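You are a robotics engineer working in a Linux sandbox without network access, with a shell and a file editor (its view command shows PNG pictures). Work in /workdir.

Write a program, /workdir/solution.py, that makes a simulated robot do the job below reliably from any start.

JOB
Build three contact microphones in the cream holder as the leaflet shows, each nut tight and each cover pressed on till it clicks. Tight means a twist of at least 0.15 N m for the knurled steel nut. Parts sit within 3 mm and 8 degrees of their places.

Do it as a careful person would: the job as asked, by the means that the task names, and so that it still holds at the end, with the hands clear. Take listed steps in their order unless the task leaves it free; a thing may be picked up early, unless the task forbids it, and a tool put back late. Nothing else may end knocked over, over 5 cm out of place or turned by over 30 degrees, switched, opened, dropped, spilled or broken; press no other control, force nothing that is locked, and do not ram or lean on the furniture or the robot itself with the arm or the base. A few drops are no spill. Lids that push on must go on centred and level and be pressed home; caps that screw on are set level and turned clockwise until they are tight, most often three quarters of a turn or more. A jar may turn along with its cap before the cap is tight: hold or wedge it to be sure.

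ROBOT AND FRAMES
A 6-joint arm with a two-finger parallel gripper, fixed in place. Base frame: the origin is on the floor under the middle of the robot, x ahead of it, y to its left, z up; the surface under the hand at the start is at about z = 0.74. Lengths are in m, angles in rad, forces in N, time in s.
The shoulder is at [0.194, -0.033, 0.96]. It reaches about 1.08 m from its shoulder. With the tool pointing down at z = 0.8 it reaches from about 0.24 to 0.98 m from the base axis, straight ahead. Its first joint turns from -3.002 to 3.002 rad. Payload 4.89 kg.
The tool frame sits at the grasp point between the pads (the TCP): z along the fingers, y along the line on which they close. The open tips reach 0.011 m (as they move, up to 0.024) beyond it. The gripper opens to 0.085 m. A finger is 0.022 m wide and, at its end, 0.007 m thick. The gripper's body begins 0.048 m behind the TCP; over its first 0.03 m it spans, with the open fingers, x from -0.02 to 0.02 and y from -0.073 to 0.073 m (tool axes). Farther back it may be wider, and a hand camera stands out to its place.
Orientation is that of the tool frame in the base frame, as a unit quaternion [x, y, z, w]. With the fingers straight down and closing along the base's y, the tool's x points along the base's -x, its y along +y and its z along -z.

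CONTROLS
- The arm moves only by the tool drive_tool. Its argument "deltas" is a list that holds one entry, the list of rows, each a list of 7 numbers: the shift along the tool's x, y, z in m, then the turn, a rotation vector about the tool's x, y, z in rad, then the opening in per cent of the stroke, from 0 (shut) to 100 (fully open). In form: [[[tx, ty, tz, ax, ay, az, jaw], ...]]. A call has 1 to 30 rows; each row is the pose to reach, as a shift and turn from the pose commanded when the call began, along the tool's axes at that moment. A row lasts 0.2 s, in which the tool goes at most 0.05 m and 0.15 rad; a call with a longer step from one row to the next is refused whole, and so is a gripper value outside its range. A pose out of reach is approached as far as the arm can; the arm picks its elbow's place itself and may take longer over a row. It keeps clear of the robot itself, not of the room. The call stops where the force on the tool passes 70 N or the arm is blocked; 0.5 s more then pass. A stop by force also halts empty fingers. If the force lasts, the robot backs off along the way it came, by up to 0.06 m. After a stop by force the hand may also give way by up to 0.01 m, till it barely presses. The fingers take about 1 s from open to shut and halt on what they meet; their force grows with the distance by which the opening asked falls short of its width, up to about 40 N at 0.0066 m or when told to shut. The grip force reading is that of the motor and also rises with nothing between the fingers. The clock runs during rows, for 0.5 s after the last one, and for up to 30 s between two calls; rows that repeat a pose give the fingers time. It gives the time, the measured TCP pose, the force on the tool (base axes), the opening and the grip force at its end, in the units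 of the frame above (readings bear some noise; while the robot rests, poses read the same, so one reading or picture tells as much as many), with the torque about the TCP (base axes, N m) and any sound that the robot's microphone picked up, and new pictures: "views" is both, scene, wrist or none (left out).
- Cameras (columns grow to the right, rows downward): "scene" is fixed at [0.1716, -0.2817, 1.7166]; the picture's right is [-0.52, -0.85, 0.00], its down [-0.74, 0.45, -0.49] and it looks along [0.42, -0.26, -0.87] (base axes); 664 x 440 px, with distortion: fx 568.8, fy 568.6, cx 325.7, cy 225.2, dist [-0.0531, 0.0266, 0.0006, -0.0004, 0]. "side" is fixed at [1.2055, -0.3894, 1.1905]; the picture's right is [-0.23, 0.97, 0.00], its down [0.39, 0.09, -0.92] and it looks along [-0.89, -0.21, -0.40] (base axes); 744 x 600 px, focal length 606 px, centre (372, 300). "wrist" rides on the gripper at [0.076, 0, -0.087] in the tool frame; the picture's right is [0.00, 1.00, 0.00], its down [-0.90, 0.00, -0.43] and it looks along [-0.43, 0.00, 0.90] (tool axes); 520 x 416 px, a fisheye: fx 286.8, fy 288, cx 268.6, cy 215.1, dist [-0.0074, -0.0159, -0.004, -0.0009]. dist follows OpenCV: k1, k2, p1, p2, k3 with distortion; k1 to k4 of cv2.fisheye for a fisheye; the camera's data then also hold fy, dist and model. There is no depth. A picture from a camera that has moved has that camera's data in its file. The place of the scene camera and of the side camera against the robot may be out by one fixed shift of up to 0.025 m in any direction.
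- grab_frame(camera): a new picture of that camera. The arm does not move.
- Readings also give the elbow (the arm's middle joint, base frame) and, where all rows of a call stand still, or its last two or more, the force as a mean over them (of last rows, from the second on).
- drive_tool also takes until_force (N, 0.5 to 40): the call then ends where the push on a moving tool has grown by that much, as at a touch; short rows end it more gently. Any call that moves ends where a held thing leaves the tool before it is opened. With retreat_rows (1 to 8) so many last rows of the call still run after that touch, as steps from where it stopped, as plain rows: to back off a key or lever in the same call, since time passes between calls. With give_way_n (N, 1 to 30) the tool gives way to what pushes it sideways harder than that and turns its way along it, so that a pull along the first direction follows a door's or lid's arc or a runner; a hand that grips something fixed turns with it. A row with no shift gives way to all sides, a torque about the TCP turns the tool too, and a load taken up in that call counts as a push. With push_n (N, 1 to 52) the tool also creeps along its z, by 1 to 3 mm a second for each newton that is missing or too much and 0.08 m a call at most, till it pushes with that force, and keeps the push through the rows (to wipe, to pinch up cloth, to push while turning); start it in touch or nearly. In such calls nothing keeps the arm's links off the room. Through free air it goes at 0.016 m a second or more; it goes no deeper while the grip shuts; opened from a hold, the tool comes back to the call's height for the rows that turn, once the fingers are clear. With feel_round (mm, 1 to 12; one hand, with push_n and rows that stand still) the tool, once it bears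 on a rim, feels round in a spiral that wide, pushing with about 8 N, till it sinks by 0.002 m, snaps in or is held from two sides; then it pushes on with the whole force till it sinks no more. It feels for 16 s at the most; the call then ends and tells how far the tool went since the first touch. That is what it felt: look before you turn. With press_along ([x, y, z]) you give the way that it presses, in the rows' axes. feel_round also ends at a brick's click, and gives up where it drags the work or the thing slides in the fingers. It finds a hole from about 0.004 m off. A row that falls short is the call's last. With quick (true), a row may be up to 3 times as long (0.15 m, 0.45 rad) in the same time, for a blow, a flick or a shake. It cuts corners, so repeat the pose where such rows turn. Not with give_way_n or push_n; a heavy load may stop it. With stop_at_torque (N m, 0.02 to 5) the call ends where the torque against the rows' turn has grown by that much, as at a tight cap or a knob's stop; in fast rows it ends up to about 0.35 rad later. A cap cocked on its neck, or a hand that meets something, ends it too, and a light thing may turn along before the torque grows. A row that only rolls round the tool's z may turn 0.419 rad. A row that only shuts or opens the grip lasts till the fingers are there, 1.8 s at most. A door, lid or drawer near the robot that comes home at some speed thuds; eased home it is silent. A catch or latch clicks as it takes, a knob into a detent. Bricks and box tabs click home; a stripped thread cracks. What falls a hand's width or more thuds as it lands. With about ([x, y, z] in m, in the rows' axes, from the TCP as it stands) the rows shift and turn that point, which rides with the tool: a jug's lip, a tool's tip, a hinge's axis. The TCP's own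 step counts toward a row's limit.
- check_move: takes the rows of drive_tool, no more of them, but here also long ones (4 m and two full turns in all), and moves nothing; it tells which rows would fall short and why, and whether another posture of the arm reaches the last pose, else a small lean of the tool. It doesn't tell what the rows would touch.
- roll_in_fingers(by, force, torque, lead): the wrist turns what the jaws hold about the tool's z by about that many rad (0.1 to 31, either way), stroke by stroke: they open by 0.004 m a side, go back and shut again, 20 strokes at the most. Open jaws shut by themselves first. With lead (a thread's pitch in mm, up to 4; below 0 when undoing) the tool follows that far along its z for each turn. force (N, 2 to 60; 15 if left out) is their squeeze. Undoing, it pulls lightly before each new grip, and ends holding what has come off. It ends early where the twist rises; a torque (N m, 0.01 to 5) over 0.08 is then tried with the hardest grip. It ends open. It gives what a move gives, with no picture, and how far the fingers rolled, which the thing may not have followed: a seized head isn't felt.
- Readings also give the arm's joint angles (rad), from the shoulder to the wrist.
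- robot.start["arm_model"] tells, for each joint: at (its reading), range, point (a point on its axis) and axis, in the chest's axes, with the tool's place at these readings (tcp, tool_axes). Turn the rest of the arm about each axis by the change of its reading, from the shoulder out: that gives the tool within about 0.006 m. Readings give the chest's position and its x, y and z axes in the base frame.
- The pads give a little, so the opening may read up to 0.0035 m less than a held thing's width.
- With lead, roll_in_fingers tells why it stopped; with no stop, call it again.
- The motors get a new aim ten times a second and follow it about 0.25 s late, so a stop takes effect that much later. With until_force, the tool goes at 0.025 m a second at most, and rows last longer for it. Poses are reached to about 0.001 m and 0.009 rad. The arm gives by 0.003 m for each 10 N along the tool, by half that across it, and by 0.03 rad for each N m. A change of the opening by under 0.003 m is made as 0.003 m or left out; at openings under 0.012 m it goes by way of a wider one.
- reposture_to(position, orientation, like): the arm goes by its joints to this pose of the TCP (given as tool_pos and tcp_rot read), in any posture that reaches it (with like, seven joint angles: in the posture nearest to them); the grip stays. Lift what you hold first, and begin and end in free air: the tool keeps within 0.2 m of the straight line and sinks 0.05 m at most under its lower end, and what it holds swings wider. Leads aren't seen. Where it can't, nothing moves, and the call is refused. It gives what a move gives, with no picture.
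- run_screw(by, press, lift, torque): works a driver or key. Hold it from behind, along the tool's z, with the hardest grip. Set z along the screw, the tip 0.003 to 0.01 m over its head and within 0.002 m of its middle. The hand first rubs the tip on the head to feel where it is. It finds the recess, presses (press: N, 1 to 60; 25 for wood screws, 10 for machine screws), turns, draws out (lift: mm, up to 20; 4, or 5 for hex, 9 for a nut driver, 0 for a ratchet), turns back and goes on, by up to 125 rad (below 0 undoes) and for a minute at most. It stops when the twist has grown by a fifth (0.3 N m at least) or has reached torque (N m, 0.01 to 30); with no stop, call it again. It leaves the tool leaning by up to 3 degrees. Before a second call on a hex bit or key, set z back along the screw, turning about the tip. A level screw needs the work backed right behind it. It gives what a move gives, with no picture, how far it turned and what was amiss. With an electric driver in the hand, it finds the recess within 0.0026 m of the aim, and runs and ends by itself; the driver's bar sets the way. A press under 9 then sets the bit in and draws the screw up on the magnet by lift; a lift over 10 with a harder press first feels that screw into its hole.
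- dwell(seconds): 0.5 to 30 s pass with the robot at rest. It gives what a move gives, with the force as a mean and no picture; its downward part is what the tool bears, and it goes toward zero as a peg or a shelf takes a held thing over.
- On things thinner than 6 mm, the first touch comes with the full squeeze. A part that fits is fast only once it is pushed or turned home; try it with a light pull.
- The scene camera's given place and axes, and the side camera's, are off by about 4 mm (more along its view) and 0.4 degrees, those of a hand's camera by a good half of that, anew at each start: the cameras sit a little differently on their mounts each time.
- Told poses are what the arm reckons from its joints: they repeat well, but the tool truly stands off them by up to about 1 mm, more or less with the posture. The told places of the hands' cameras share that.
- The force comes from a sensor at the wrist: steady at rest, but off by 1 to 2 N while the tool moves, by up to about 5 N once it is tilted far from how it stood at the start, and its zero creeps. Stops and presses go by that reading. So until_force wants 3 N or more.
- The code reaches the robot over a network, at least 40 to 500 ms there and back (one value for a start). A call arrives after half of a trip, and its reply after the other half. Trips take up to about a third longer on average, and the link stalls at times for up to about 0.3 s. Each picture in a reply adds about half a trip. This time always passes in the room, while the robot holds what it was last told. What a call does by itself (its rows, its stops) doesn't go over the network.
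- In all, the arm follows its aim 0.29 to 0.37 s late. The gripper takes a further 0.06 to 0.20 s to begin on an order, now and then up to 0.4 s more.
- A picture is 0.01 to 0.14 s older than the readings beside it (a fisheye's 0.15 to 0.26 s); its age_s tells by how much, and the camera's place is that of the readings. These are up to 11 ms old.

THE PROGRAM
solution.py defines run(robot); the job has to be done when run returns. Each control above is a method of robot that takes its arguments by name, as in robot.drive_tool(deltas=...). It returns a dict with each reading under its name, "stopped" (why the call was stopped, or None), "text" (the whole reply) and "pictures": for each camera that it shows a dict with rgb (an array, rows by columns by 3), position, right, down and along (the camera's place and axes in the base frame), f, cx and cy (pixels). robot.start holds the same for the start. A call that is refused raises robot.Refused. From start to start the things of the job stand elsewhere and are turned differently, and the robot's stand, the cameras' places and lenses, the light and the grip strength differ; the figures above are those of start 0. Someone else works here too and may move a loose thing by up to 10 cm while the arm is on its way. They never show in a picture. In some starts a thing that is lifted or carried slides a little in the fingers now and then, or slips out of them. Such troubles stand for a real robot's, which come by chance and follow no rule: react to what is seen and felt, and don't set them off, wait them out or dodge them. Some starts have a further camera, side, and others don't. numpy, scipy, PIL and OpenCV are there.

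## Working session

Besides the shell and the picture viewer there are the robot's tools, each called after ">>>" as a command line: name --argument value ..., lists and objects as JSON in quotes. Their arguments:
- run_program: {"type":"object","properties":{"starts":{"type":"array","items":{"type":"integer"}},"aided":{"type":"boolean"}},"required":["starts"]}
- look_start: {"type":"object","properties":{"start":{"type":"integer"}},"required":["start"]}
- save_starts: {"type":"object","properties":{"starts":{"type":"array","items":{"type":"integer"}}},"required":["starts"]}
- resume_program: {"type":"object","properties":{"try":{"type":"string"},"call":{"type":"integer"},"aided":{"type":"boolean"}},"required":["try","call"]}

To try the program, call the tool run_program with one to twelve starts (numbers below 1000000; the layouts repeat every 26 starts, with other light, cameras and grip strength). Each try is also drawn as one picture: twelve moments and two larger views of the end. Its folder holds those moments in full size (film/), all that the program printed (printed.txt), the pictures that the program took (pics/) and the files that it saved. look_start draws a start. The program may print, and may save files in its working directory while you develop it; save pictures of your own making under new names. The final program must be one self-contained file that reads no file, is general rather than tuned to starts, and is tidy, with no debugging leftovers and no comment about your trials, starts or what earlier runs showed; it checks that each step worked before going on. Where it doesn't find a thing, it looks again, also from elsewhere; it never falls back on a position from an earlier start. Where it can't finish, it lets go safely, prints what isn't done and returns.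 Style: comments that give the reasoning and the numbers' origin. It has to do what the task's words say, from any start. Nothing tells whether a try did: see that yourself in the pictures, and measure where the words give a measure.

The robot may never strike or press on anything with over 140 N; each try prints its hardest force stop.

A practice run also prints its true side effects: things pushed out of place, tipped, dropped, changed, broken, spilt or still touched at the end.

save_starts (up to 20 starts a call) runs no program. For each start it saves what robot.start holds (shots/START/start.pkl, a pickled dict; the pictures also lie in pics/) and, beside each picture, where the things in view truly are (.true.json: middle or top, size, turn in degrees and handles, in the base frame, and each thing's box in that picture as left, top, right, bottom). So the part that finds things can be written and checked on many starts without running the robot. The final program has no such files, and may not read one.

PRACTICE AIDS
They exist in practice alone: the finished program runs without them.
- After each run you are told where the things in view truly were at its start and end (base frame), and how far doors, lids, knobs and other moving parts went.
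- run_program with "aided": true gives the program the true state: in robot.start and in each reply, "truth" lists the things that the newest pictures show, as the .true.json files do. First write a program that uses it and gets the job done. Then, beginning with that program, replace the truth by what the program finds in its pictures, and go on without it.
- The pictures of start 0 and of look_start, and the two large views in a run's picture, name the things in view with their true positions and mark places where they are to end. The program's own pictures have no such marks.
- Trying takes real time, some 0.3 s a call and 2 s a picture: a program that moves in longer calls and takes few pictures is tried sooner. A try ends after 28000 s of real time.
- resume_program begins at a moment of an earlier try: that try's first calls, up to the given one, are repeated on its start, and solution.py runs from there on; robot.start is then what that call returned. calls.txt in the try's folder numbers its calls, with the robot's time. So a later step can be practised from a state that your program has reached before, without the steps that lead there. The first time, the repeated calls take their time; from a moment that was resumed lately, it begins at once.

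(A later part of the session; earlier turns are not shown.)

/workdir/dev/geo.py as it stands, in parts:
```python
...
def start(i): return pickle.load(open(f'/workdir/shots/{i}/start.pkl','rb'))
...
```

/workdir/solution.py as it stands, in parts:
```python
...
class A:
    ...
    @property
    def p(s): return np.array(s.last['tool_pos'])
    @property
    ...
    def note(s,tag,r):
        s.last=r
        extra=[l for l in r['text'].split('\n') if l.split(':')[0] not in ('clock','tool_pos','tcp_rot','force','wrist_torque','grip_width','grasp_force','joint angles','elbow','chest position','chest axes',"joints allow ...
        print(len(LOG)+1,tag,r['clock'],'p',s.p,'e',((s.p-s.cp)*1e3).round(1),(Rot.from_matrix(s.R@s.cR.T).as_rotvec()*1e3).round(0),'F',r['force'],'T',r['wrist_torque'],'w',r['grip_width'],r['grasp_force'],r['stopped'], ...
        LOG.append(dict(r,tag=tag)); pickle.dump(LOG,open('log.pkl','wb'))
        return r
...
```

```bash
cd /workdir; grep -h "torque grew" runs/008_start0/printed.txt | cut -c150-420
mkdir -p src; cat > src/10_head.py <<'E'
"""Build three contact microphones in the cream holder.

The leaflet's steps: a foot into each pocket, a piezo washer on each stud, the weights (black at
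the blue label, purple at the yellow, brass at the red), a nut on each stud, and the covers by
the colours of the labels.

The holder is the calibration target for the hand camera. Every part is then found by fitting
its edges in that camera's pictures, looked at again before it is gripped and while it is held,
set down by touch, and checked in a last picture. Lengths are in m, angles in rad.
"""
from collections import namedtuple

import cv2
import numpy as np
from scipy.optimize import least_squares
from scipy.spatial.transform import Rotation

MM = 1e-3
DEG = np.pi / 180
UP = np.array([0.0, 0.0, 1.0])
TABLE_Z = 0.74                   # as the job tells it; a touch gives the exact height

# The holder, in its own frame: origin on the table under the middle pocket, x from the blue
# pocket to the red one, y towards the labels. Measured by triangulation with the hand camera.
PITCH = 72 * MM
PLATE = (107.4 * MM, -31.5 * MM, 46.0 * MM)      # half length, back edge, front edge
LABEL = (14 * MM, 30.8 * MM, 42.8 * MM)          # the same for a label
PLATE_TOP = 10 * MM                              # also the floor of the pockets
LABEL_TOP = 10.4 * MM
RIM_TOP = 16 * MM
POCKETS = ("blue", "yellow", "red")

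# The parts, measured the same way. A foot is a hexagon, a round boss on it, and the stud.
HEX_FLAT, HEX_TOP = 16 * MM, 16 * MM             # middle to flat, height
BOSS_RADIUS, BOSS_TOP = 13 * MM, 22 * MM
TIP_RADIUS, STUD_TOP = 1.9 * MM, 48 * MM         # the stud ends in a chamfer
HOLE_RADIUS = 3.05 * MM

# seat: height of the part's underside over the pocket's floor once it is home.
Kind = namedtuple("Kind", "shape radius height seat")
KINDS = {
    "foot": Kind("foot", HEX_FLAT, STUD_TOP, 0.0),
    "piezo washer": Kind("ring", 11.2 * MM, 8 * MM, 22 * MM),
    "black weight": Kind("ring", 11.2 * MM, 10 * MM, 30 * MM),
    "purple weight": Kind("ring", 11.2 * MM, 10 * MM, 30 * MM),
    "brass weight": Kind("ring", 11.2 * MM, 10 * MM, 30 * MM),
    "nut": Kind("ring", 12.05 * MM, 9 * MM, 40 * MM),
    "blue cover": Kind("cover", 16.3 * MM, 38 * MM, HEX_TOP),
    "yellow cover": Kind("cover", 16.3 * MM, 38 * MM, HEX_TOP),
    "red cover": Kind("cover", 16.3 * MM, 38 * MM, HEX_TOP),
}

# The leaflet's steps 2 to 6, each for the blue, the yellow and the red pocket.
STEPS = (
    ("foot",) * 3,
    ("piezo washer",) * 3,
    ("black weight", "purple weight", "brass weight"),
    ("nut",) * 3,
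    ("blue cover", "yellow cover", "red cover"),
)


class Trouble(Exception):
    """A step did not work, and trying it again has not helped."""


def turn(axis, angle):
    return Rotation.from_rotvec(np.multiply(axis, angle)).as_matrix()


def wrap(angle, period=2 * np.pi):
    return (angle + period / 2) % period - period / 2


def unit(v):
    return v / np.maximum(np.linalg.norm(v, axis=-1, keepdims=True), 1e-12)


E
cat > src/20_arm.py <<'E'
# ------------------------------------------------------------------------------------ the arm

STROKE = 85 * MM
CAMERA_AT = np.array([76 * MM, 0.0, -87 * MM])   # in the tool frame, as the job tells it


class Pose(namedtuple("Pose", "at yaw lean")):
    """A pose of the tool whose fingers close along a level line.

    yaw is the bearing of the camera's side of the hand; lean tips the wrist towards that side.
    A part that is set down with the lean that it was taken with stays upright.
    """

    @property
    def axes(self):
        return turn(UP, self.yaw) @ turn((0, 1, 0), self.lean) @ np.diag([1.0, -1.0, -1.0])

    def moved(self, by):
        return self._replace(at=self.at + by)


def fingertip(opening):
    """How far the tips stand beyond the TCP: 11 mm open, 24 mm shut, on an arc of 57 mm."""
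    return np.sqrt(0.0572 ** 2 - (opening / 2 - 0.0055) ** 2) - 0.0328


def hand_boxes(opening):
    """Boxes (low corner, high corner) in the tool frame that enclose fingers, body and camera."""
    gap, tip = opening / 2, fingertip(opening)
    boxes = [((-40 * MM, -45 * MM, -150 * MM), (40 * MM, 45 * MM, -62 * MM)),
             ((-20 * MM, -70 * MM, -90 * MM), (20 * MM, 70 * MM, -45 * MM)),
             ((55 * MM, -22 * MM, -125 * MM), (108 * MM, 22 * MM, -77 * MM))]
    # A finger thickens from its pad to its knuckle: half width, thickness, span above the tip.
    for half, thick, low, high in np.array([(11, 8, 0, 15), (11, 17, 15, 38), (20, 32, 38, 70)]) * MM:
        boxes.append(((-half, gap, tip - high), (half, gap + thick, tip - low)))
        boxes.append(((-half, -gap - thick, tip - high), (half, -gap, tip - low)))
    return np.array(boxes)


class Reach:
    """Closed-form kinematics of the arm, with the lengths taken from the robot's own model."""

    MIN_BEND = 0.28      # an elbow straighter than this moves too coarsely for fine work
    MAX_ROLL = 2.95      # the last joint ends at 3.054

    def __init__(self, start):
        model = start["arm_model"]
        point = np.array(model["point"]) + start["chest position"]
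        across, along = np.array(model["axis"][1]), np.array(model["axis"][6])
        tcp = np.array(model["tcp"]) + start["chest position"]

        def span(a, b, *axes):
            v = b - a
            return np.linalg.norm(v - sum(axis * (v @ axis) for axis in axes))

        self.shoulder = point[0]
        self.offset = (point[6] - point[0]) @ across
        self.upper = span(point[1], point[3], across)
        self.fore = span(point[3], point[4], across)
        self.wrist = span(point[4], point[6], across, along)
        self.tool = (tcp - point[5]) @ along

    def joints(self, pose):
        """The bearing of the arm's plane, the elbow's bend (0 if too far) and the last joint."""
        axes = pose.axes
        centre = pose.at - self.tool * axes[:, 2] - self.shoulder
        radius = max(np.hypot(*centre[:2]), self.offset)
        bearing = np.arctan2(centre[1], centre[0]) - np.arcsin(self.offset / radius)
        across = np.array([-np.sin(bearing), np.cos(bearing), 0.0])
        out = unit(np.cross(axes[:, 2], across))
        length = np.linalg.norm(centre - self.wrist * out - self.offset * across)
        bend = (length ** 2 - self.upper ** 2 - self.fore ** 2) / (2 * self.upper * self.fore)
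        roll = np.arctan2(out @ axes[:, 1], -out @ axes[:, 0])
        return bearing, np.arccos(np.clip(bend, -1, 1)), roll

    def allows(self, pose, min_bend=MIN_BEND):
        _, bend, roll = self.joints(pose)
        return bend >= min_bend and abs(roll) <= self.MAX_ROLL

    def unwound(self, pose):
        """The same pose, with the yaw counted so that blending two yaws keeps off the joint's end."""
        bearing, _, roll = self.joints(pose)
        near = bearing + np.pi - roll
        return pose._replace(yaw=near + wrap(pose.yaw - near))


class Arm:
    """Drives the tool through Poses, and keeps track of the pose that is commanded."""

    def __init__(self, robot):
        self.robot = robot
        self.reach = Reach(robot.start)
        self.reading = robot.start
        self.opening = STROKE
        self.aim_at, self.aim_axes = self.at, self.axes

    @property
    def at(self):
        return np.array(self.reading["tool_pos"])

    @property
    def axes(self):
        return Rotation.from_quat(self.reading["tcp_rot"]).as_matrix()

    @property
    def width(self):
        return self.reading["grip_width"]

    @property
    def pose(self):
        """The commanded pose."""
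        x, y, z = self.aim_axes.T
        yaw = np.arctan2(y[0], -y[1])
        return self.reach.unwound(Pose(self.aim_at, yaw, np.arctan2(-x[2], -z[2])))

    def path(self, poses, step):
        """Poses one row apart that lead from the commanded pose through the given ones."""
        path, last = [], self.pose
        for pose in map(self.reach.unwound, poses):
            swing = np.hypot(pose.yaw - last.yaw, pose.lean - last.lean)
            # A row may turn 0.15 rad, or 0.419 if it is a pure roll.
            shift = np.linalg.norm(pose.at - last.at)
            rolls = max(abs(pose.lean), abs(last.lean)) < 1e-6 and shift < 2 * MM
            count = max(1, int(np.ceil(max(shift / step, swing / (0.4 if rolls else 0.135)))))
            path += [Pose(*(a + (b - a) * (k + 1) / count for a, b in zip(last, pose)))
                     for k in range(count)]
            last = pose
        return path

    def drive(self, path, views="none", **options):
        """One call of drive_tool. Returns why it was stopped, or None."""
        rows, spin = [], np.zeros(3)
        for pose in path:
            vector = Rotation.from_matrix(self.aim_axes.T @ pose.axes).as_rotvec()
            # Past half a turn the vector flips; keep it going the same way round.
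            spin = min(vector, vector - 2 * np.pi * unit(vector), key=lambda v: np.linalg.norm(v - spin))
            shift = self.aim_axes.T @ (pose.at - self.aim_at)
            rows.append([*map(float, shift), *map(float, spin), 100 * self.opening / STROKE])
        self.reading = self.robot.drive_tool(deltas=[rows], views=views, **options)
        stopped = self.reading["stopped"]
        way = unit(path[-1].at - self.aim_at)
        if stopped and "row's line" in stopped:
            self.aim_at = self.aim_at + way * ((self.at - self.aim_at) @ way)
        elif stopped or "push_n" in options:
            self.aim_at, self.aim_axes = self.at, self.axes
        else:
            self.aim_at, self.aim_axes = path[-1].at, path[-1].axes
        return stopped

    def move(self, *poses, step=45 * MM, rest=0, views="none", **options):
        """Go through the poses and stand still for rest rows. Returns why it stopped, or None."""
        path = self.path(poses, step)
        path += path[-1:] * rest
        while path:
            part, path = path[:22], path[22:]
            stopped = self.drive(part, "none" if path else views, **options)
            if stopped:
                return stopped
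        return None

    def grip(self, opening):
        self.opening = float(np.clip(opening, 0, STROKE))
        self.drive([Pose(self.aim_at, *self.pose[1:])])


E
cat > src/30_picture.py <<'E'
# ------------------------------------------------------------------------------------ pictures

class Picture:
    """A picture with its lens, and the camera's place in the base frame.

    mount is the hand camera's error on its mount (shift and rotation vector, in its own axes);
    opening is that of the fingers, which hide a part of the hand camera's view.
    """

    def __init__(self, data, mount=np.zeros(6), opening=None):
        self.lens = data
        self.rgb = np.asarray(data["rgb"], np.float32)
        left, _, right = np.linalg.svd(np.array([data["right"], data["down"], data["along"]]).T)
        self.told_at, self.told_axes = np.array(data["position"], float), left @ right
        self.remount(mount)
        # The corners outside a fisheye's image circle are black.
        self.clear = np.ones(self.rgb.shape[:2], np.uint8)
        if opening is not None:
            self.mask_hand(opening)
        self.clear = cv2.erode(self.clear, np.ones((5, 5), np.uint8), borderValue=0) > 0

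    def remount(self, mount):
        self.at = self.told_at + self.told_axes @ mount[:3]
        self.axes = self.told_axes @ Rotation.from_rotvec(mount[3:]).as_matrix()

    @property
    def tool(self):
        """The tool's place and axes, from the camera's told ones, which have more digits."""
        pitch = 25.5 * DEG       # the camera looks this much towards the fingers
        mounted = np.array([[0, -np.cos(pitch), -np.sin(pitch)], [1, 0, 0], [0, -np.sin(pitch), np.cos(pitch)]])
        axes = self.told_axes @ mounted.T
        return self.told_at - axes @ CAMERA_AT, axes

    def mask_hand(self, opening):
        at, axes = self.tool
        rows, columns = np.indices(self.clear.shape)
        # The image circle ends a little beyond one focal length from the centre.
        self.clear[np.hypot(columns - self.lens["cx"], rows - self.lens["cy"]) > self.lens["f"]] = 0
        boxes = hand_boxes(opening)
        for low, high in np.delete(boxes, (0, 2), axis=0):
            grid = np.stack(np.meshgrid(*np.linspace(low, high, 4).T), -1).reshape(-1, 3)
            hull = cv2.convexHull(self.project(at + grid @ axes.T).astype(np.int32))
            cv2.fillConvexPoly(self.clear, hull, 0)

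    def project(self, points):
        x, y, z = np.moveaxis((points - self.at) @ self.axes, -1, 0)
        lens = self.lens
        if lens.get("model") == "fisheye":
            r = np.maximum(np.hypot(x, y), 1e-9)
            # Far outside the view the lens polynomial folds back, so the angle is capped.
            angle = np.minimum(np.arctan2(r, z), 1.3)
            scale = angle * np.polyval([*lens["dist"][::-1], 1], angle ** 2) / r
            u, v = x * scale, y * scale
        else:
            u, v = x / np.maximum(z, 1e-3), y / np.maximum(z, 1e-3)
            k1, k2, p1, p2, k3 = lens.get("dist", np.zeros(5))
            r2 = np.minimum(u * u + v * v, 1.0)
            scale = np.polyval([k3, k2, k1, 1], r2)
            u, v = (u * scale + 2 * p1 * u * v + p2 * (r2 + 2 * u * u),
                    v * scale + 2 * p2 * u * v + p1 * (r2 + 2 * v * v))
        return np.stack([lens["f"] * u + lens["cx"], lens.get("fy", lens["f"]) * v + lens["cy"]], -1)

    def colours(self, pixels, image=None):
        """The picture (or an image of its size) at pixels of any shape."""
        image = self.rgb if image is None else image
        flat = np.clip(pixels, -9, 9999).astype(np.float32).reshape(pixels.shape[0], -1, 2)
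        found = cv2.remap(image, flat, None, cv2.INTER_LINEAR, borderMode=cv2.BORDER_REPLICATE)
        return found.reshape(pixels.shape[:-1] + image.shape[2:])

    def shows(self, pixels, mask=None):
        """Which pixels lie in the picture and clear of the hand (or in the given mask)."""
        mask = self.clear if mask is None else mask
        column, row = np.moveaxis(np.rint(np.clip(pixels, -9, 9999)).astype(int), -1, 0)
        height, width = mask.shape
        inside = (column >= 0) & (column < width) & (row >= 0) & (row < height)
        return inside & mask[np.clip(row, 0, height - 1), np.clip(column, 0, width - 1)]


def level_grid(centre, half_x, half_y, step, yaw=0.0):
    """Points of a level rectangle round centre, as rows (along y) by columns (along x)."""
    x, y = np.meshgrid(np.arange(-half_x, half_x, step), np.arange(-half_y, half_y, step))
    return centre + np.stack([x, y, np.zeros_like(x)], -1) @ turn(UP, yaw).T


def log_colour(rgb):
    """Logarithms turn light level and colour cast into offsets; the 12 quiets the noise in the dark."""
    return np.log(np.asarray(rgb, np.float32) + 12)


def find_edges(picture, points, tangents, reach):
    """For model edge points, the strongest step in colour within reach pixels across each.

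    Returns the pixels of the steps, the unit normals in the picture, and the steps' heights
    (0 where there is no step or the hand hides the point).
    """
    pixels = picture.project(points)
    along = unit(picture.project(points + 0.1 * MM * tangents) - pixels)
    normals = along[:, ::-1] * (1, -1)
    offsets = np.arange(-reach - 1, reach + 1.01, 0.25)
    samples = (pixels[:, None, None] + normals[:, None, None] * offsets[:, None, None]
               + along[:, None, None] * np.array([-1.0, 0.0, 1.0])[:, None])
    profile = picture.colours(samples).mean(2)
    # The difference over 1.5 pixels, about the width of a sharp edge.
    steps = np.linalg.norm(profile[:, 6:] - profile[:, :-6], axis=2)
    index, best = np.arange(len(points)), steps[:, 1:-1].argmax(1) + 1
    before, peak, after = (steps[index, best + k] for k in (-1, 0, 1))
    offset = offsets[3:-3][best] + 0.125 * (before - after) / np.minimum(before - 2 * peak + after, -1e-3)
    seen = (peak >= before) & (peak >= after) & picture.shows(pixels)
    # Steps count against the local brightness, so that shaded edges weigh like lit ones.
    height = peak / (profile[index, best + 3].mean(1) + 40)
    return pixels + normals * np.clip(offset, -reach, reach)[:, None], normals, height * seen


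EDGE = 0.09      # the least relative step that stands out from the cameras' grain


E
cat > src/40_holder.py <<'E'
# ------------------------------------------------------------------------------------ the holder

class Holder(namedtuple("Holder", "at yaw")):
    def place(self, local):
        return self.at + np.asarray(local) @ turn(UP, self.yaw).T

    def local(self, points):
        return (points - self.at) @ turn(UP, self.yaw)

    def pocket(self, index):
        """The middle of a pocket's floor."""
        return self.place(((index - 1) * PITCH, 0, PLATE_TOP))


def spot_holder(picture, centre, half):
    """Search a square of the table for the holder's pattern, in every turn. Good to a few mm."""
    step = 3 * MM
    x, y, _ = np.moveaxis(level_grid(np.zeros(3), 120 * MM, 57 * MM, step), -1, 0)
    pattern = np.full(x.shape + (3,), (70, 120, 90))                                # the mat
    pattern[(abs(x) < PLATE[0]) & (y > PLATE[1]) & (y < PLATE[2])] = (190, 180, 155)
    for k, colour in enumerate(((45, 90, 200), (230, 190, 30), (205, 45, 45))):
        pattern[(abs(x - (k - 1) * PITCH) < LABEL[0]) & (y > LABEL[1]) & (y < LABEL[2])] = colour

    def features(rgb):
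        # Hue counts double: it is the three labels that tell the holder from other pale things.
        log = log_colour(rgb)
        return cv2.GaussianBlur(2 * log - 1.5 * log.mean(2, keepdims=True), (0, 0), 1.0)

    pattern = features(pattern)
    pixels = picture.project(level_grid(centre + LABEL_TOP * UP, half, half, step))
    table = features(picture.colours(pixels) * picture.shows(pixels)[..., None])
    size, best = table.shape[0], (0.0, None)
    for yaw in np.arange(0, 360, 5):
        spin = cv2.getRotationMatrix2D((size / 2, size / 2), float(yaw), 1)
        match = cv2.matchTemplate(cv2.warpAffine(table, spin, (size, size)), pattern, cv2.TM_CCOEFF_NORMED)
        _, score, _, corner = cv2.minMaxLoc(match)
        if score > best[0]:
            shift = (np.add(corner, np.divide(pattern.shape[1::-1], 2)) - size / 2) * step
            best = score, Holder(centre + turn(UP, yaw * DEG) @ (*shift, 0), wrap(yaw * DEG))
    return best


def holder_edges(holder):
    """Points and tangents on the outlines of the plate's top and of the labels."""
    points, tangents = [], []
    outlines = [(0.0, PLATE, PLATE_TOP, 18)] + [(k * PITCH, LABEL, LABEL_TOP, 6) for k in (-1, 0, 1)]
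    for x, (half, back, front), z, count in outlines:
        corners = np.array([(x - half, back, z), (x + half, back, z), (x + half, front, z), (x - half, front, z)])
        for a, b in zip(corners, np.roll(corners, -1, 0)):
            points += [a + (b - a) * s for s in np.linspace(0.12, 0.88, count)]
            tangents += [unit(b - a)] * count
    return holder.place(points), np.array(tangents) @ turn(UP, holder.yaw).T


def calibrate(pictures, holder, mount, floor=None):
    """Fit the holder's place and the hand camera's mount to pictures from several poses.

    The camera's height on the hand and the table's height look alike in the pictures; floor,
    the pocket's floor as found by touch, parts them. Returns also the share of edges that fit.
    """
    x = np.r_[holder.at, holder.yaw, mount]
    for reach in (5, 3, 2, 1.5):
        for picture in pictures:
            picture.remount(x[4:])
        found = [find_edges(picture, *holder_edges(Holder(x[:3], x[3])), reach) for picture in pictures]

        def misfit(x):
            points, _ = holder_edges(Holder(x[:3], x[3]))
            terms = []
            for picture, (pixels, normals, height) in zip(pictures, found):
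                picture.remount(x[4:])
                terms.append(((picture.project(points) - pixels) * normals).sum(1)[height > 2 * EDGE])
            # The job puts the mount's error at some 2.5 mm and 0.25 degrees.
            terms += [0.3 * x[4:7] / (2.5 * MM), 0.3 * x[7:] / (0.25 * DEG)]
            terms.append([0.0 if floor is None else (x[2] + PLATE_TOP - floor) / (0.01 * MM)])
            return np.concatenate(terms)

        if floor is not None:
            lift = floor - PLATE_TOP - x[2]
            x[2] += lift
            x[4:7] += pictures[0].told_axes.T @ (lift * UP)
        x = least_squares(misfit, x, loss="soft_l1", f_scale=0.3, x_scale=MM).x
    error = abs(misfit(x))
    return Holder(x[:3], x[3]), x[4:], (error < 0.7).sum() / (len(pictures) * len(found[0][0]))


E
cat src/[1-4]*.py > dev/core.py; cd dev; python3 - <<'E'
import geo,time
from core import *
for i in list(range(32))+[52,53]:
    d=geo.start(i);out=[]
    for c in ('scene','side'):
        t=time.time()
        s,h=spot_holder(Picture(d['pictures'][c]),np.array([0.06,0,TABLE_Z]),1.15)
        out.append(f"{s:.2f} {h.at[:2].round(3)} {h.yaw/DEG:.0f} {time.time()-t:.1f}s")
    R=Reach(d);a=Arm(type('R',(),{'start':d}))
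    print(i,out,np.round(R.joints(a.pose),3),d['joint angles'][0::3])
print(vars(R))
E
```

```text
n row 9: the torque grew by the amount asked; the commanded pose is now the measured one ['stopped in row 9: the torque grew by the amount asked; the commanded pose is now the measured one']
0 ['0.93 [ 0.514 -0.761] 0 4.1s', '0.85 [ 0.536 -0.746] 0 3.9s'] [-1.814  1.886 -1.814] [-1.813, 1.887, -1.813]
1 ['0.94 [ 0.356 -0.802] 0 3.9s', '0.90 [ 0.326 -0.806] 0 3.9s'] [-0.989  1.574 -0.989] [-0.988, 1.574, -0.988]
2 ['0.94 [ 0.404 -0.802] 0 3.9s', '0.84 [ 0.392 -0.79 ] 0 3.8s'] [-0.597  1.767 -0.599] [-0.597, 1.768, -0.599]
3 ['0.94 [ 0.52  -0.806] 0 3.9s', '0.75 [ 0.544 -0.782] 0 3.9s'] [-1.754  1.85  -1.754] [-1.754, 1.85, -1.754]
4 ['0.94 [ 0.35  -0.752] 0 3.8s', '0.90 [ 0.37  -0.746] 0 3.7s'] [-1.836  1.401 -1.836] [-1.836, 1.401, -1.836]
5 ['0.85 [ 0.308 -0.79 ] 0 3.8s', '0.69 [ 0.34  -0.767] 0 3.7s'] [-1.809  1.709 -1.809] [-1.81, 1.71, -1.808]
6 ['0.87 [ 0.418 -0.694] 0 3.7s', '0.78 [ 0.38  -0.676] 0 3.7s'] [-1.387  1.904 -1.387] [-1.386, 1.904, -1.386]
7 ['0.94 [ 0.464 -0.8  ] 0 3.7s', '0.85 [ 0.436 -0.788] 0 3.7s'] [-0.561  2.025 -0.561] [-0.56, 2.026, -0.56]
8 ['0.89 [ 0.464 -0.706] 0 3.8s', '0.74 [ 0.476 -0.7  ] 0 3.9s'] [-1.447  2.008 -1.447] [-1.449, 2.009, -1.449]
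9 ['0.94 [ 0.502 -0.686] 0 3.9s', '0.90 [ 0.512 -0.692] 0 3.8s'] [-0.494  2.218 -0.496] [-0.492, 2.218, -0.494]
10 ['0.86 [ 0.502 -0.784] 0 3.8s', '0.78 [ 0.514 -0.788] 0 3.9s'] [-0.447  1.737 -0.447] [-0.447, 1.738, -0.447]
11 ['0.92 [ 0.514 -0.706] 0 3.9s', '0.81 [ 0.478 -0.682] 0 3.8s'] [-0.96   1.809 -0.96 ] [-0.96, 1.808, -0.96]
12 ['0.94 [ 0.404 -0.718] 0 3.9s', '0.91 [ 0.428 -0.7  ] 0 4.0s'] [-0.695  1.895 -0.697] [-0.696, 1.897, -0.696]
13 ['0.90 [ 0.424 -0.788] 0 4.2s', '0.64 [ 0.382 -0.782] 0 4.1s'] [-1.447  1.771 -1.447] [-1.447, 1.77, -1.447]
14 ['0.95 [ 0.406 -0.7  ] 0 4.0s', '0.86 [ 0.436 -0.692] 0 3.9s'] [-1.498  1.898 -1.498] [-1.499, 1.897, -1.499]
15 ['0.78 [ 0.418 -0.742] 0 3.8s', '0.62 [ 0.43  -0.724] 0 3.8s'] [-1.543  1.588 -1.543] [-1.543, 1.59, -1.543]
16 ['0.93 [ 0.454 -0.784] 0 3.8s', '0.80 [ 0.494 -0.79 ] 0 3.8s'] [-0.715  2.15  -0.715] [-0.716, 2.15, -0.716]
17 ['0.92 [ 0.514 -0.755] 0 3.8s', '0.90 [ 0.526 -0.755] 0 3.7s'] [-1.416  1.668 -1.416] [-1.415, 1.669, -1.415]
18 ['0.82 [ 0.47  -0.674] 0 3.7s', '0.40 [ 0.479 -0.631] 175 3.7s'] [-1.122  1.966 -1.122] [-1.124, 1.965, -1.124]
19 ['0.93 [ 0.356 -0.742] 0 3.6s', '0.83 [ 0.38 -0.74] 0 3.7s'] [-0.69   1.952 -0.69 ] [-0.689, 1.951, -0.689]
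20 ['0.90 [ 0.338 -0.736] 0 3.8s', '0.81 [ 0.382 -0.704] 0 3.8s'] [-0.54   1.963 -0.54 ] [-0.541, 1.963, -0.539]
21 ['0.94 [ 0.458 -0.782] 0 3.8s', '0.77 [ 0.412 -0.776] 0 3.8s'] [-0.737  1.836 -0.737] [-0.738, 1.836, -0.738]
22 ['0.92 [ 0.4   -0.806] 0 3.8s', '0.76 [ 0.43  -0.784] 0 3.8s'] [-1.966  0.928 -1.966] [-1.965, 0.927, -1.965]
23 ['0.94 [ 0.304 -0.742] 0 3.8s', '0.79 [ 0.332 -0.734] 0 3.8s'] [-1.345  2.    -1.345] [-1.344, 1.998, -1.344]
24 ['0.90 [ 0.5   -0.692] 0 3.8s', '0.78 [ 0.526 -0.674] 0 3.8s'] [-1.464  1.628 -1.464] [-1.464, 1.627, -1.464]
25 ['0.94 [ 0.418 -0.746] 0 3.8s', '0.87 [ 0.392 -0.736] 0 3.7s'] [-0.82   2.003 -0.82 ] [-0.82, 2.004, -0.82]
26 ['0.81 [ 0.53  -0.746] 0 3.7s', '0.84 [ 0.542 -0.746] 0 3.6s'] [-1.118  1.633 -1.12 ] [-1.119, 1.634, -1.119]
27 ['0.89 [ 0.344 -0.796] 0 3.6s', '0.69 [ 0.375 -0.76 ] 5 3.7s'] [-1.348  2.056 -1.35 ] [-1.347, 2.056, -1.349]
28 ['0.95 [ 0.416 -0.802] 0 3.6s', '0.87 [ 0.434 -0.796] 0 3.5s'] [-1.738  1.967 -1.736] [-1.738, 1.965, -1.737]
29 ['0.85 [ 0.514 -0.802] 0 3.5s', '0.81 [ 0.538 -0.796] 0 3.6s'] [-1.683  1.665 -1.683] [-1.682, 1.663, -1.682]
30 ['0.92 [ 0.358 -0.73 ] 0 3.9s', '0.84 [ 0.376 -0.706] 0 4.0s'] [-1.209  1.751 -1.211] [-1.208, 1.751, -1.21]
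31 ['0.93 [ 0.314 -0.794] 0 3.9s', '0.82 [ 0.29  -0.776] 0 3.9s'] [-1.889  1.608 -1.889] [-1.888, 1.607, -1.888]
52 ['0.91 [ 0.5   -0.755] 0 3.9s', '0.79 [ 0.53  -0.742] 0 4.0s'] [-0.635  2.056 -0.635] [-0.635, 2.056, -0.635]
53 ['0.94 [ 0.347 -0.802] 0 3.8s', '0.82 [ 0.376 -0.782] 0 3.8s'] [-1.066  1.757 -1.062] [-1.066, 1.761, -1.063]
{'shoulder': array([0.0599, 0.    , 0.96  ]), 'offset': np.float64(0.13348978000000003), 'upper': np.float64(0.42500706935119525), 'fore': np.float64(0.3920100200259359), 'wrist': np.float64(0.10003325179666392), 'tool': np.float64(0.24202084000000001)}
```

```bash
cd /workdir && ls && wc -l src/*.py && cat src/10_head.py src/20_arm.py
```

```text
dev
pics
runs
shots
solution.py
src
start0
tmp
   78 src/10_head.py
  165 src/20_arm.py
  116 src/30_picture.py
   86 src/40_holder.py
  445 total
"""Build three contact microphones in the cream holder.

The leaflet's steps: a foot into each pocket, a piezo washer on each stud, the weights (black at
the blue label, purple at the yellow, brass at the red), a nut on each stud, and the covers by
the colours of the labels.

The holder is the calibration target for the hand camera. Every part is then found by fitting
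its edges in that camera's pictures, looked at again before it is gripped and while it is held,
set down by touch, and checked in a last picture. Lengths are in m, angles in rad.
"""
from collections import namedtuple

import cv2
import numpy as np
from scipy.optimize import least_squares
from scipy.spatial.transform import Rotation

MM = 1e-3
DEG = np.pi / 180
UP = np.array([0.0, 0.0, 1.0])
TABLE_Z = 0.74                   # as the job tells it; a touch gives the exact height

# The holder, in its own frame: origin on the table under the middle pocket, x from the blue
# pocket to the red one, y towards the labels. Measured by triangulation with the hand camera.
PITCH = 72 * MM
PLATE = (107.4 * MM, -31.5 * MM, 46.0 * MM)      # half length, back edge, front edge
LABEL = (14 * MM, 30.8 * MM, 42.8 * MM)          # the same for a label
PLATE_TOP = 10 * MM                              # also the floor of the pockets
LABEL_TOP = 10.4 * MM
RIM_TOP = 16 * MM
POCKETS = ("blue", "yellow", "red")

# The parts, measured the same way. A foot is a hexagon, a round boss on it, and the stud.
HEX_FLAT, HEX_TOP = 16 * MM, 16 * MM             # middle to flat, height
BOSS_RADIUS, BOSS_TOP = 13 * MM, 22 * MM
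TIP_RADIUS, STUD_TOP = 1.9 * MM, 48 * MM         # the stud ends in a chamfer
HOLE_RADIUS = 3.05 * MM

# seat: height of the part's underside over the pocket's floor once it is home.
Kind = namedtuple("Kind", "shape radius height seat")
KINDS = {
    "foot": Kind("foot", HEX_FLAT, STUD_TOP, 0.0),
    "piezo washer": Kind("ring", 11.2 * MM, 8 * MM, 22 * MM),
    "black weight": Kind("ring", 11.2 * MM, 10 * MM, 30 * MM),
    "purple weight": Kind("ring", 11.2 * MM, 10 * MM, 30 * MM),
    "brass weight": Kind("ring", 11.2 * MM, 10 * MM, 30 * MM),
    "nut": Kind("ring", 12.05 * MM, 9 * MM, 40 * MM),
    "blue cover": Kind("cover", 16.3 * MM, 38 * MM, HEX_TOP),
    "yellow cover": Kind("cover", 16.3 * MM, 38 * MM, HEX_TOP),
    "red cover": Kind("cover", 16.3 * MM, 38 * MM, HEX_TOP),
}

# The leaflet's steps 2 to 6, each for the blue, the yellow and the red pocket.
STEPS = (
    ("foot",) * 3,
    ("piezo washer",) * 3,
    ("black weight", "purple weight", "brass weight"),
    ("nut",) * 3,
    ("blue cover", "yellow cover", "red cover"),
)


class Trouble(Exception):
    """A step did not work, and trying it again has not helped."""


def turn(axis, angle):
    return Rotation.from_rotvec(np.multiply(axis, angle)).as_matrix()


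def wrap(angle, period=2 * np.pi):
    return (angle + period / 2) % period - period / 2


def unit(v):
    return v / np.maximum(np.linalg.norm(v, axis=-1, keepdims=True), 1e-12)


# ------------------------------------------------------------------------------------ the arm

STROKE = 85 * MM
CAMERA_AT = np.array([76 * MM, 0.0, -87 * MM])   # in the tool frame, as the job tells it


class Pose(namedtuple("Pose", "at yaw lean")):
    """A pose of the tool whose fingers close along a level line.

    yaw is the bearing of the camera's side of the hand; lean tips the wrist towards that side.
    A part that is set down with the lean that it was taken with stays upright.
    """

    @property
    def axes(self):
        return turn(UP, self.yaw) @ turn((0, 1, 0), self.lean) @ np.diag([1.0, -1.0, -1.0])

    def moved(self, by):
        return self._replace(at=self.at + by)


def fingertip(opening):
    """How far the tips stand beyond the TCP: 11 mm open, 24 mm shut, on an arc of 57 mm."""
    return np.sqrt(0.0572 ** 2 - (opening / 2 - 0.0055) ** 2) - 0.0328


def hand_boxes(opening):
    """Boxes (low corner, high corner) in the tool frame that enclose fingers, body and camera."""
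    gap, tip = opening / 2, fingertip(opening)
    boxes = [((-40 * MM, -45 * MM, -150 * MM), (40 * MM, 45 * MM, -62 * MM)),
             ((-20 * MM, -70 * MM, -90 * MM), (20 * MM, 70 * MM, -45 * MM)),
             ((55 * MM, -22 * MM, -125 * MM), (108 * MM, 22 * MM, -77 * MM))]
    # A finger thickens from its pad to its knuckle: half width, thickness, span above the tip.
    for half, thick, low, high in np.array([(11, 8, 0, 15), (11, 17, 15, 38), (20, 32, 38, 70)]) * MM:
        boxes.append(((-half, gap, tip - high), (half, gap + thick, tip - low)))
        boxes.append(((-half, -gap - thick, tip - high), (half, -gap, tip - low)))
    return np.array(boxes)


class Reach:
    """Closed-form kinematics of the arm, with the lengths taken from the robot's own model."""

    MIN_BEND = 0.28      # an elbow straighter than this moves too coarsely for fine work
    MAX_ROLL = 2.95      # the last joint ends at 3.054

    def __init__(self, start):
        model = start["arm_model"]
        point = np.array(model["point"]) + start["chest position"]
        across, along = np.array(model["axis"][1]), np.array(model["axis"][6])
        tcp = np.array(model["tcp"]) + start["chest position"]

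        def span(a, b, *axes):
            v = b - a
            return np.linalg.norm(v - sum(axis * (v @ axis) for axis in axes))

        self.shoulder = point[0]
        self.offset = (point[6] - point[0]) @ across
        self.upper = span(point[1], point[3], across)
        self.fore = span(point[3], point[4], across)
        self.wrist = span(point[4], point[6], across, along)
        self.tool = (tcp - point[5]) @ along

    def joints(self, pose):
        """The bearing of the arm's plane, the elbow's bend (0 if too far) and the last joint."""
        axes = pose.axes
        centre = pose.at - self.tool * axes[:, 2] - self.shoulder
        radius = max(np.hypot(*centre[:2]), self.offset)
        bearing = np.arctan2(centre[1], centre[0]) - np.arcsin(self.offset / radius)
        across = np.array([-np.sin(bearing), np.cos(bearing), 0.0])
        out = unit(np.cross(axes[:, 2], across))
        length = np.linalg.norm(centre - self.wrist * out - self.offset * across)
        bend = (length ** 2 - self.upper ** 2 - self.fore ** 2) / (2 * self.upper * self.fore)
        roll = np.arctan2(out @ axes[:, 1], -out @ axes[:, 0])
        return bearing, np.arccos(np.clip(bend, -1, 1)), roll

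    def allows(self, pose, min_bend=MIN_BEND):
        _, bend, roll = self.joints(pose)
        return bend >= min_bend and abs(roll) <= self.MAX_ROLL

    def unwound(self, pose):
        """The same pose, with the yaw counted so that blending two yaws keeps off the joint's end."""
        bearing, _, roll = self.joints(pose)
        near = bearing + np.pi - roll
        return pose._replace(yaw=near + wrap(pose.yaw - near))


class Arm:
    """Drives the tool through Poses, and keeps track of the pose that is commanded."""

    def __init__(self, robot):
        self.robot = robot
        self.reach = Reach(robot.start)
        self.reading = robot.start
        self.opening = STROKE
        self.aim_at, self.aim_axes = self.at, self.axes

    @property
    def at(self):
        return np.array(self.reading["tool_pos"])

    @property
    def axes(self):
        return Rotation.from_quat(self.reading["tcp_rot"]).as_matrix()

    @property
    def width(self):
        return self.reading["grip_width"]

    @property
    def pose(self):
        """The commanded pose."""
        x, y, z = self.aim_axes.T
        yaw = np.arctan2(y[0], -y[1])
        return self.reach.unwound(Pose(self.aim_at, yaw, np.arctan2(-x[2], -z[2])))

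    def path(self, poses, step):
        """Poses one row apart that lead from the commanded pose through the given ones."""
        path, last = [], self.pose
        for pose in map(self.reach.unwound, poses):
            swing = np.hypot(pose.yaw - last.yaw, pose.lean - last.lean)
            # A row may turn 0.15 rad, or 0.419 if it is a pure roll.
            shift = np.linalg.norm(pose.at - last.at)
            rolls = max(abs(pose.lean), abs(last.lean)) < 1e-6 and shift < 2 * MM
            count = max(1, int(np.ceil(max(shift / step, swing / (0.4 if rolls else 0.135)))))
            path += [Pose(*(a + (b - a) * (k + 1) / count for a, b in zip(last, pose)))
                     for k in range(count)]
            last = pose
        return path

    def drive(self, path, views="none", **options):
        """One call of drive_tool. Returns why it was stopped, or None."""
        rows, spin = [], np.zeros(3)
        for pose in path:
            vector = Rotation.from_matrix(self.aim_axes.T @ pose.axes).as_rotvec()
            # Past half a turn the vector flips; keep it going the same way round.
            spin = min(vector, vector - 2 * np.pi * unit(vector), key=lambda v: np.linalg.norm(v - spin))
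            shift = self.aim_axes.T @ (pose.at - self.aim_at)
            rows.append([*map(float, shift), *map(float, spin), 100 * self.opening / STROKE])
        self.reading = self.robot.drive_tool(deltas=[rows], views=views, **options)
        stopped = self.reading["stopped"]
        way = unit(path[-1].at - self.aim_at)
        if stopped and "row's line" in stopped:
            self.aim_at = self.aim_at + way * ((self.at - self.aim_at) @ way)
        elif stopped or "push_n" in options:
            self.aim_at, self.aim_axes = self.at, self.axes
        else:
            self.aim_at, self.aim_axes = path[-1].at, path[-1].axes
        return stopped

    def move(self, *poses, step=45 * MM, rest=0, views="none", **options):
        """Go through the poses and stand still for rest rows. Returns why it stopped, or None."""
        path = self.path(poses, step)
        path += path[-1:] * rest
        while path:
            part, path = path[:22], path[22:]
            stopped = self.drive(part, "none" if path else views, **options)
            if stopped:
                return stopped
        return None

    def grip(self, opening):
        self.opening = float(np.clip(opening, 0, STROKE))
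        self.drive([Pose(self.aim_at, *self.pose[1:])])
```

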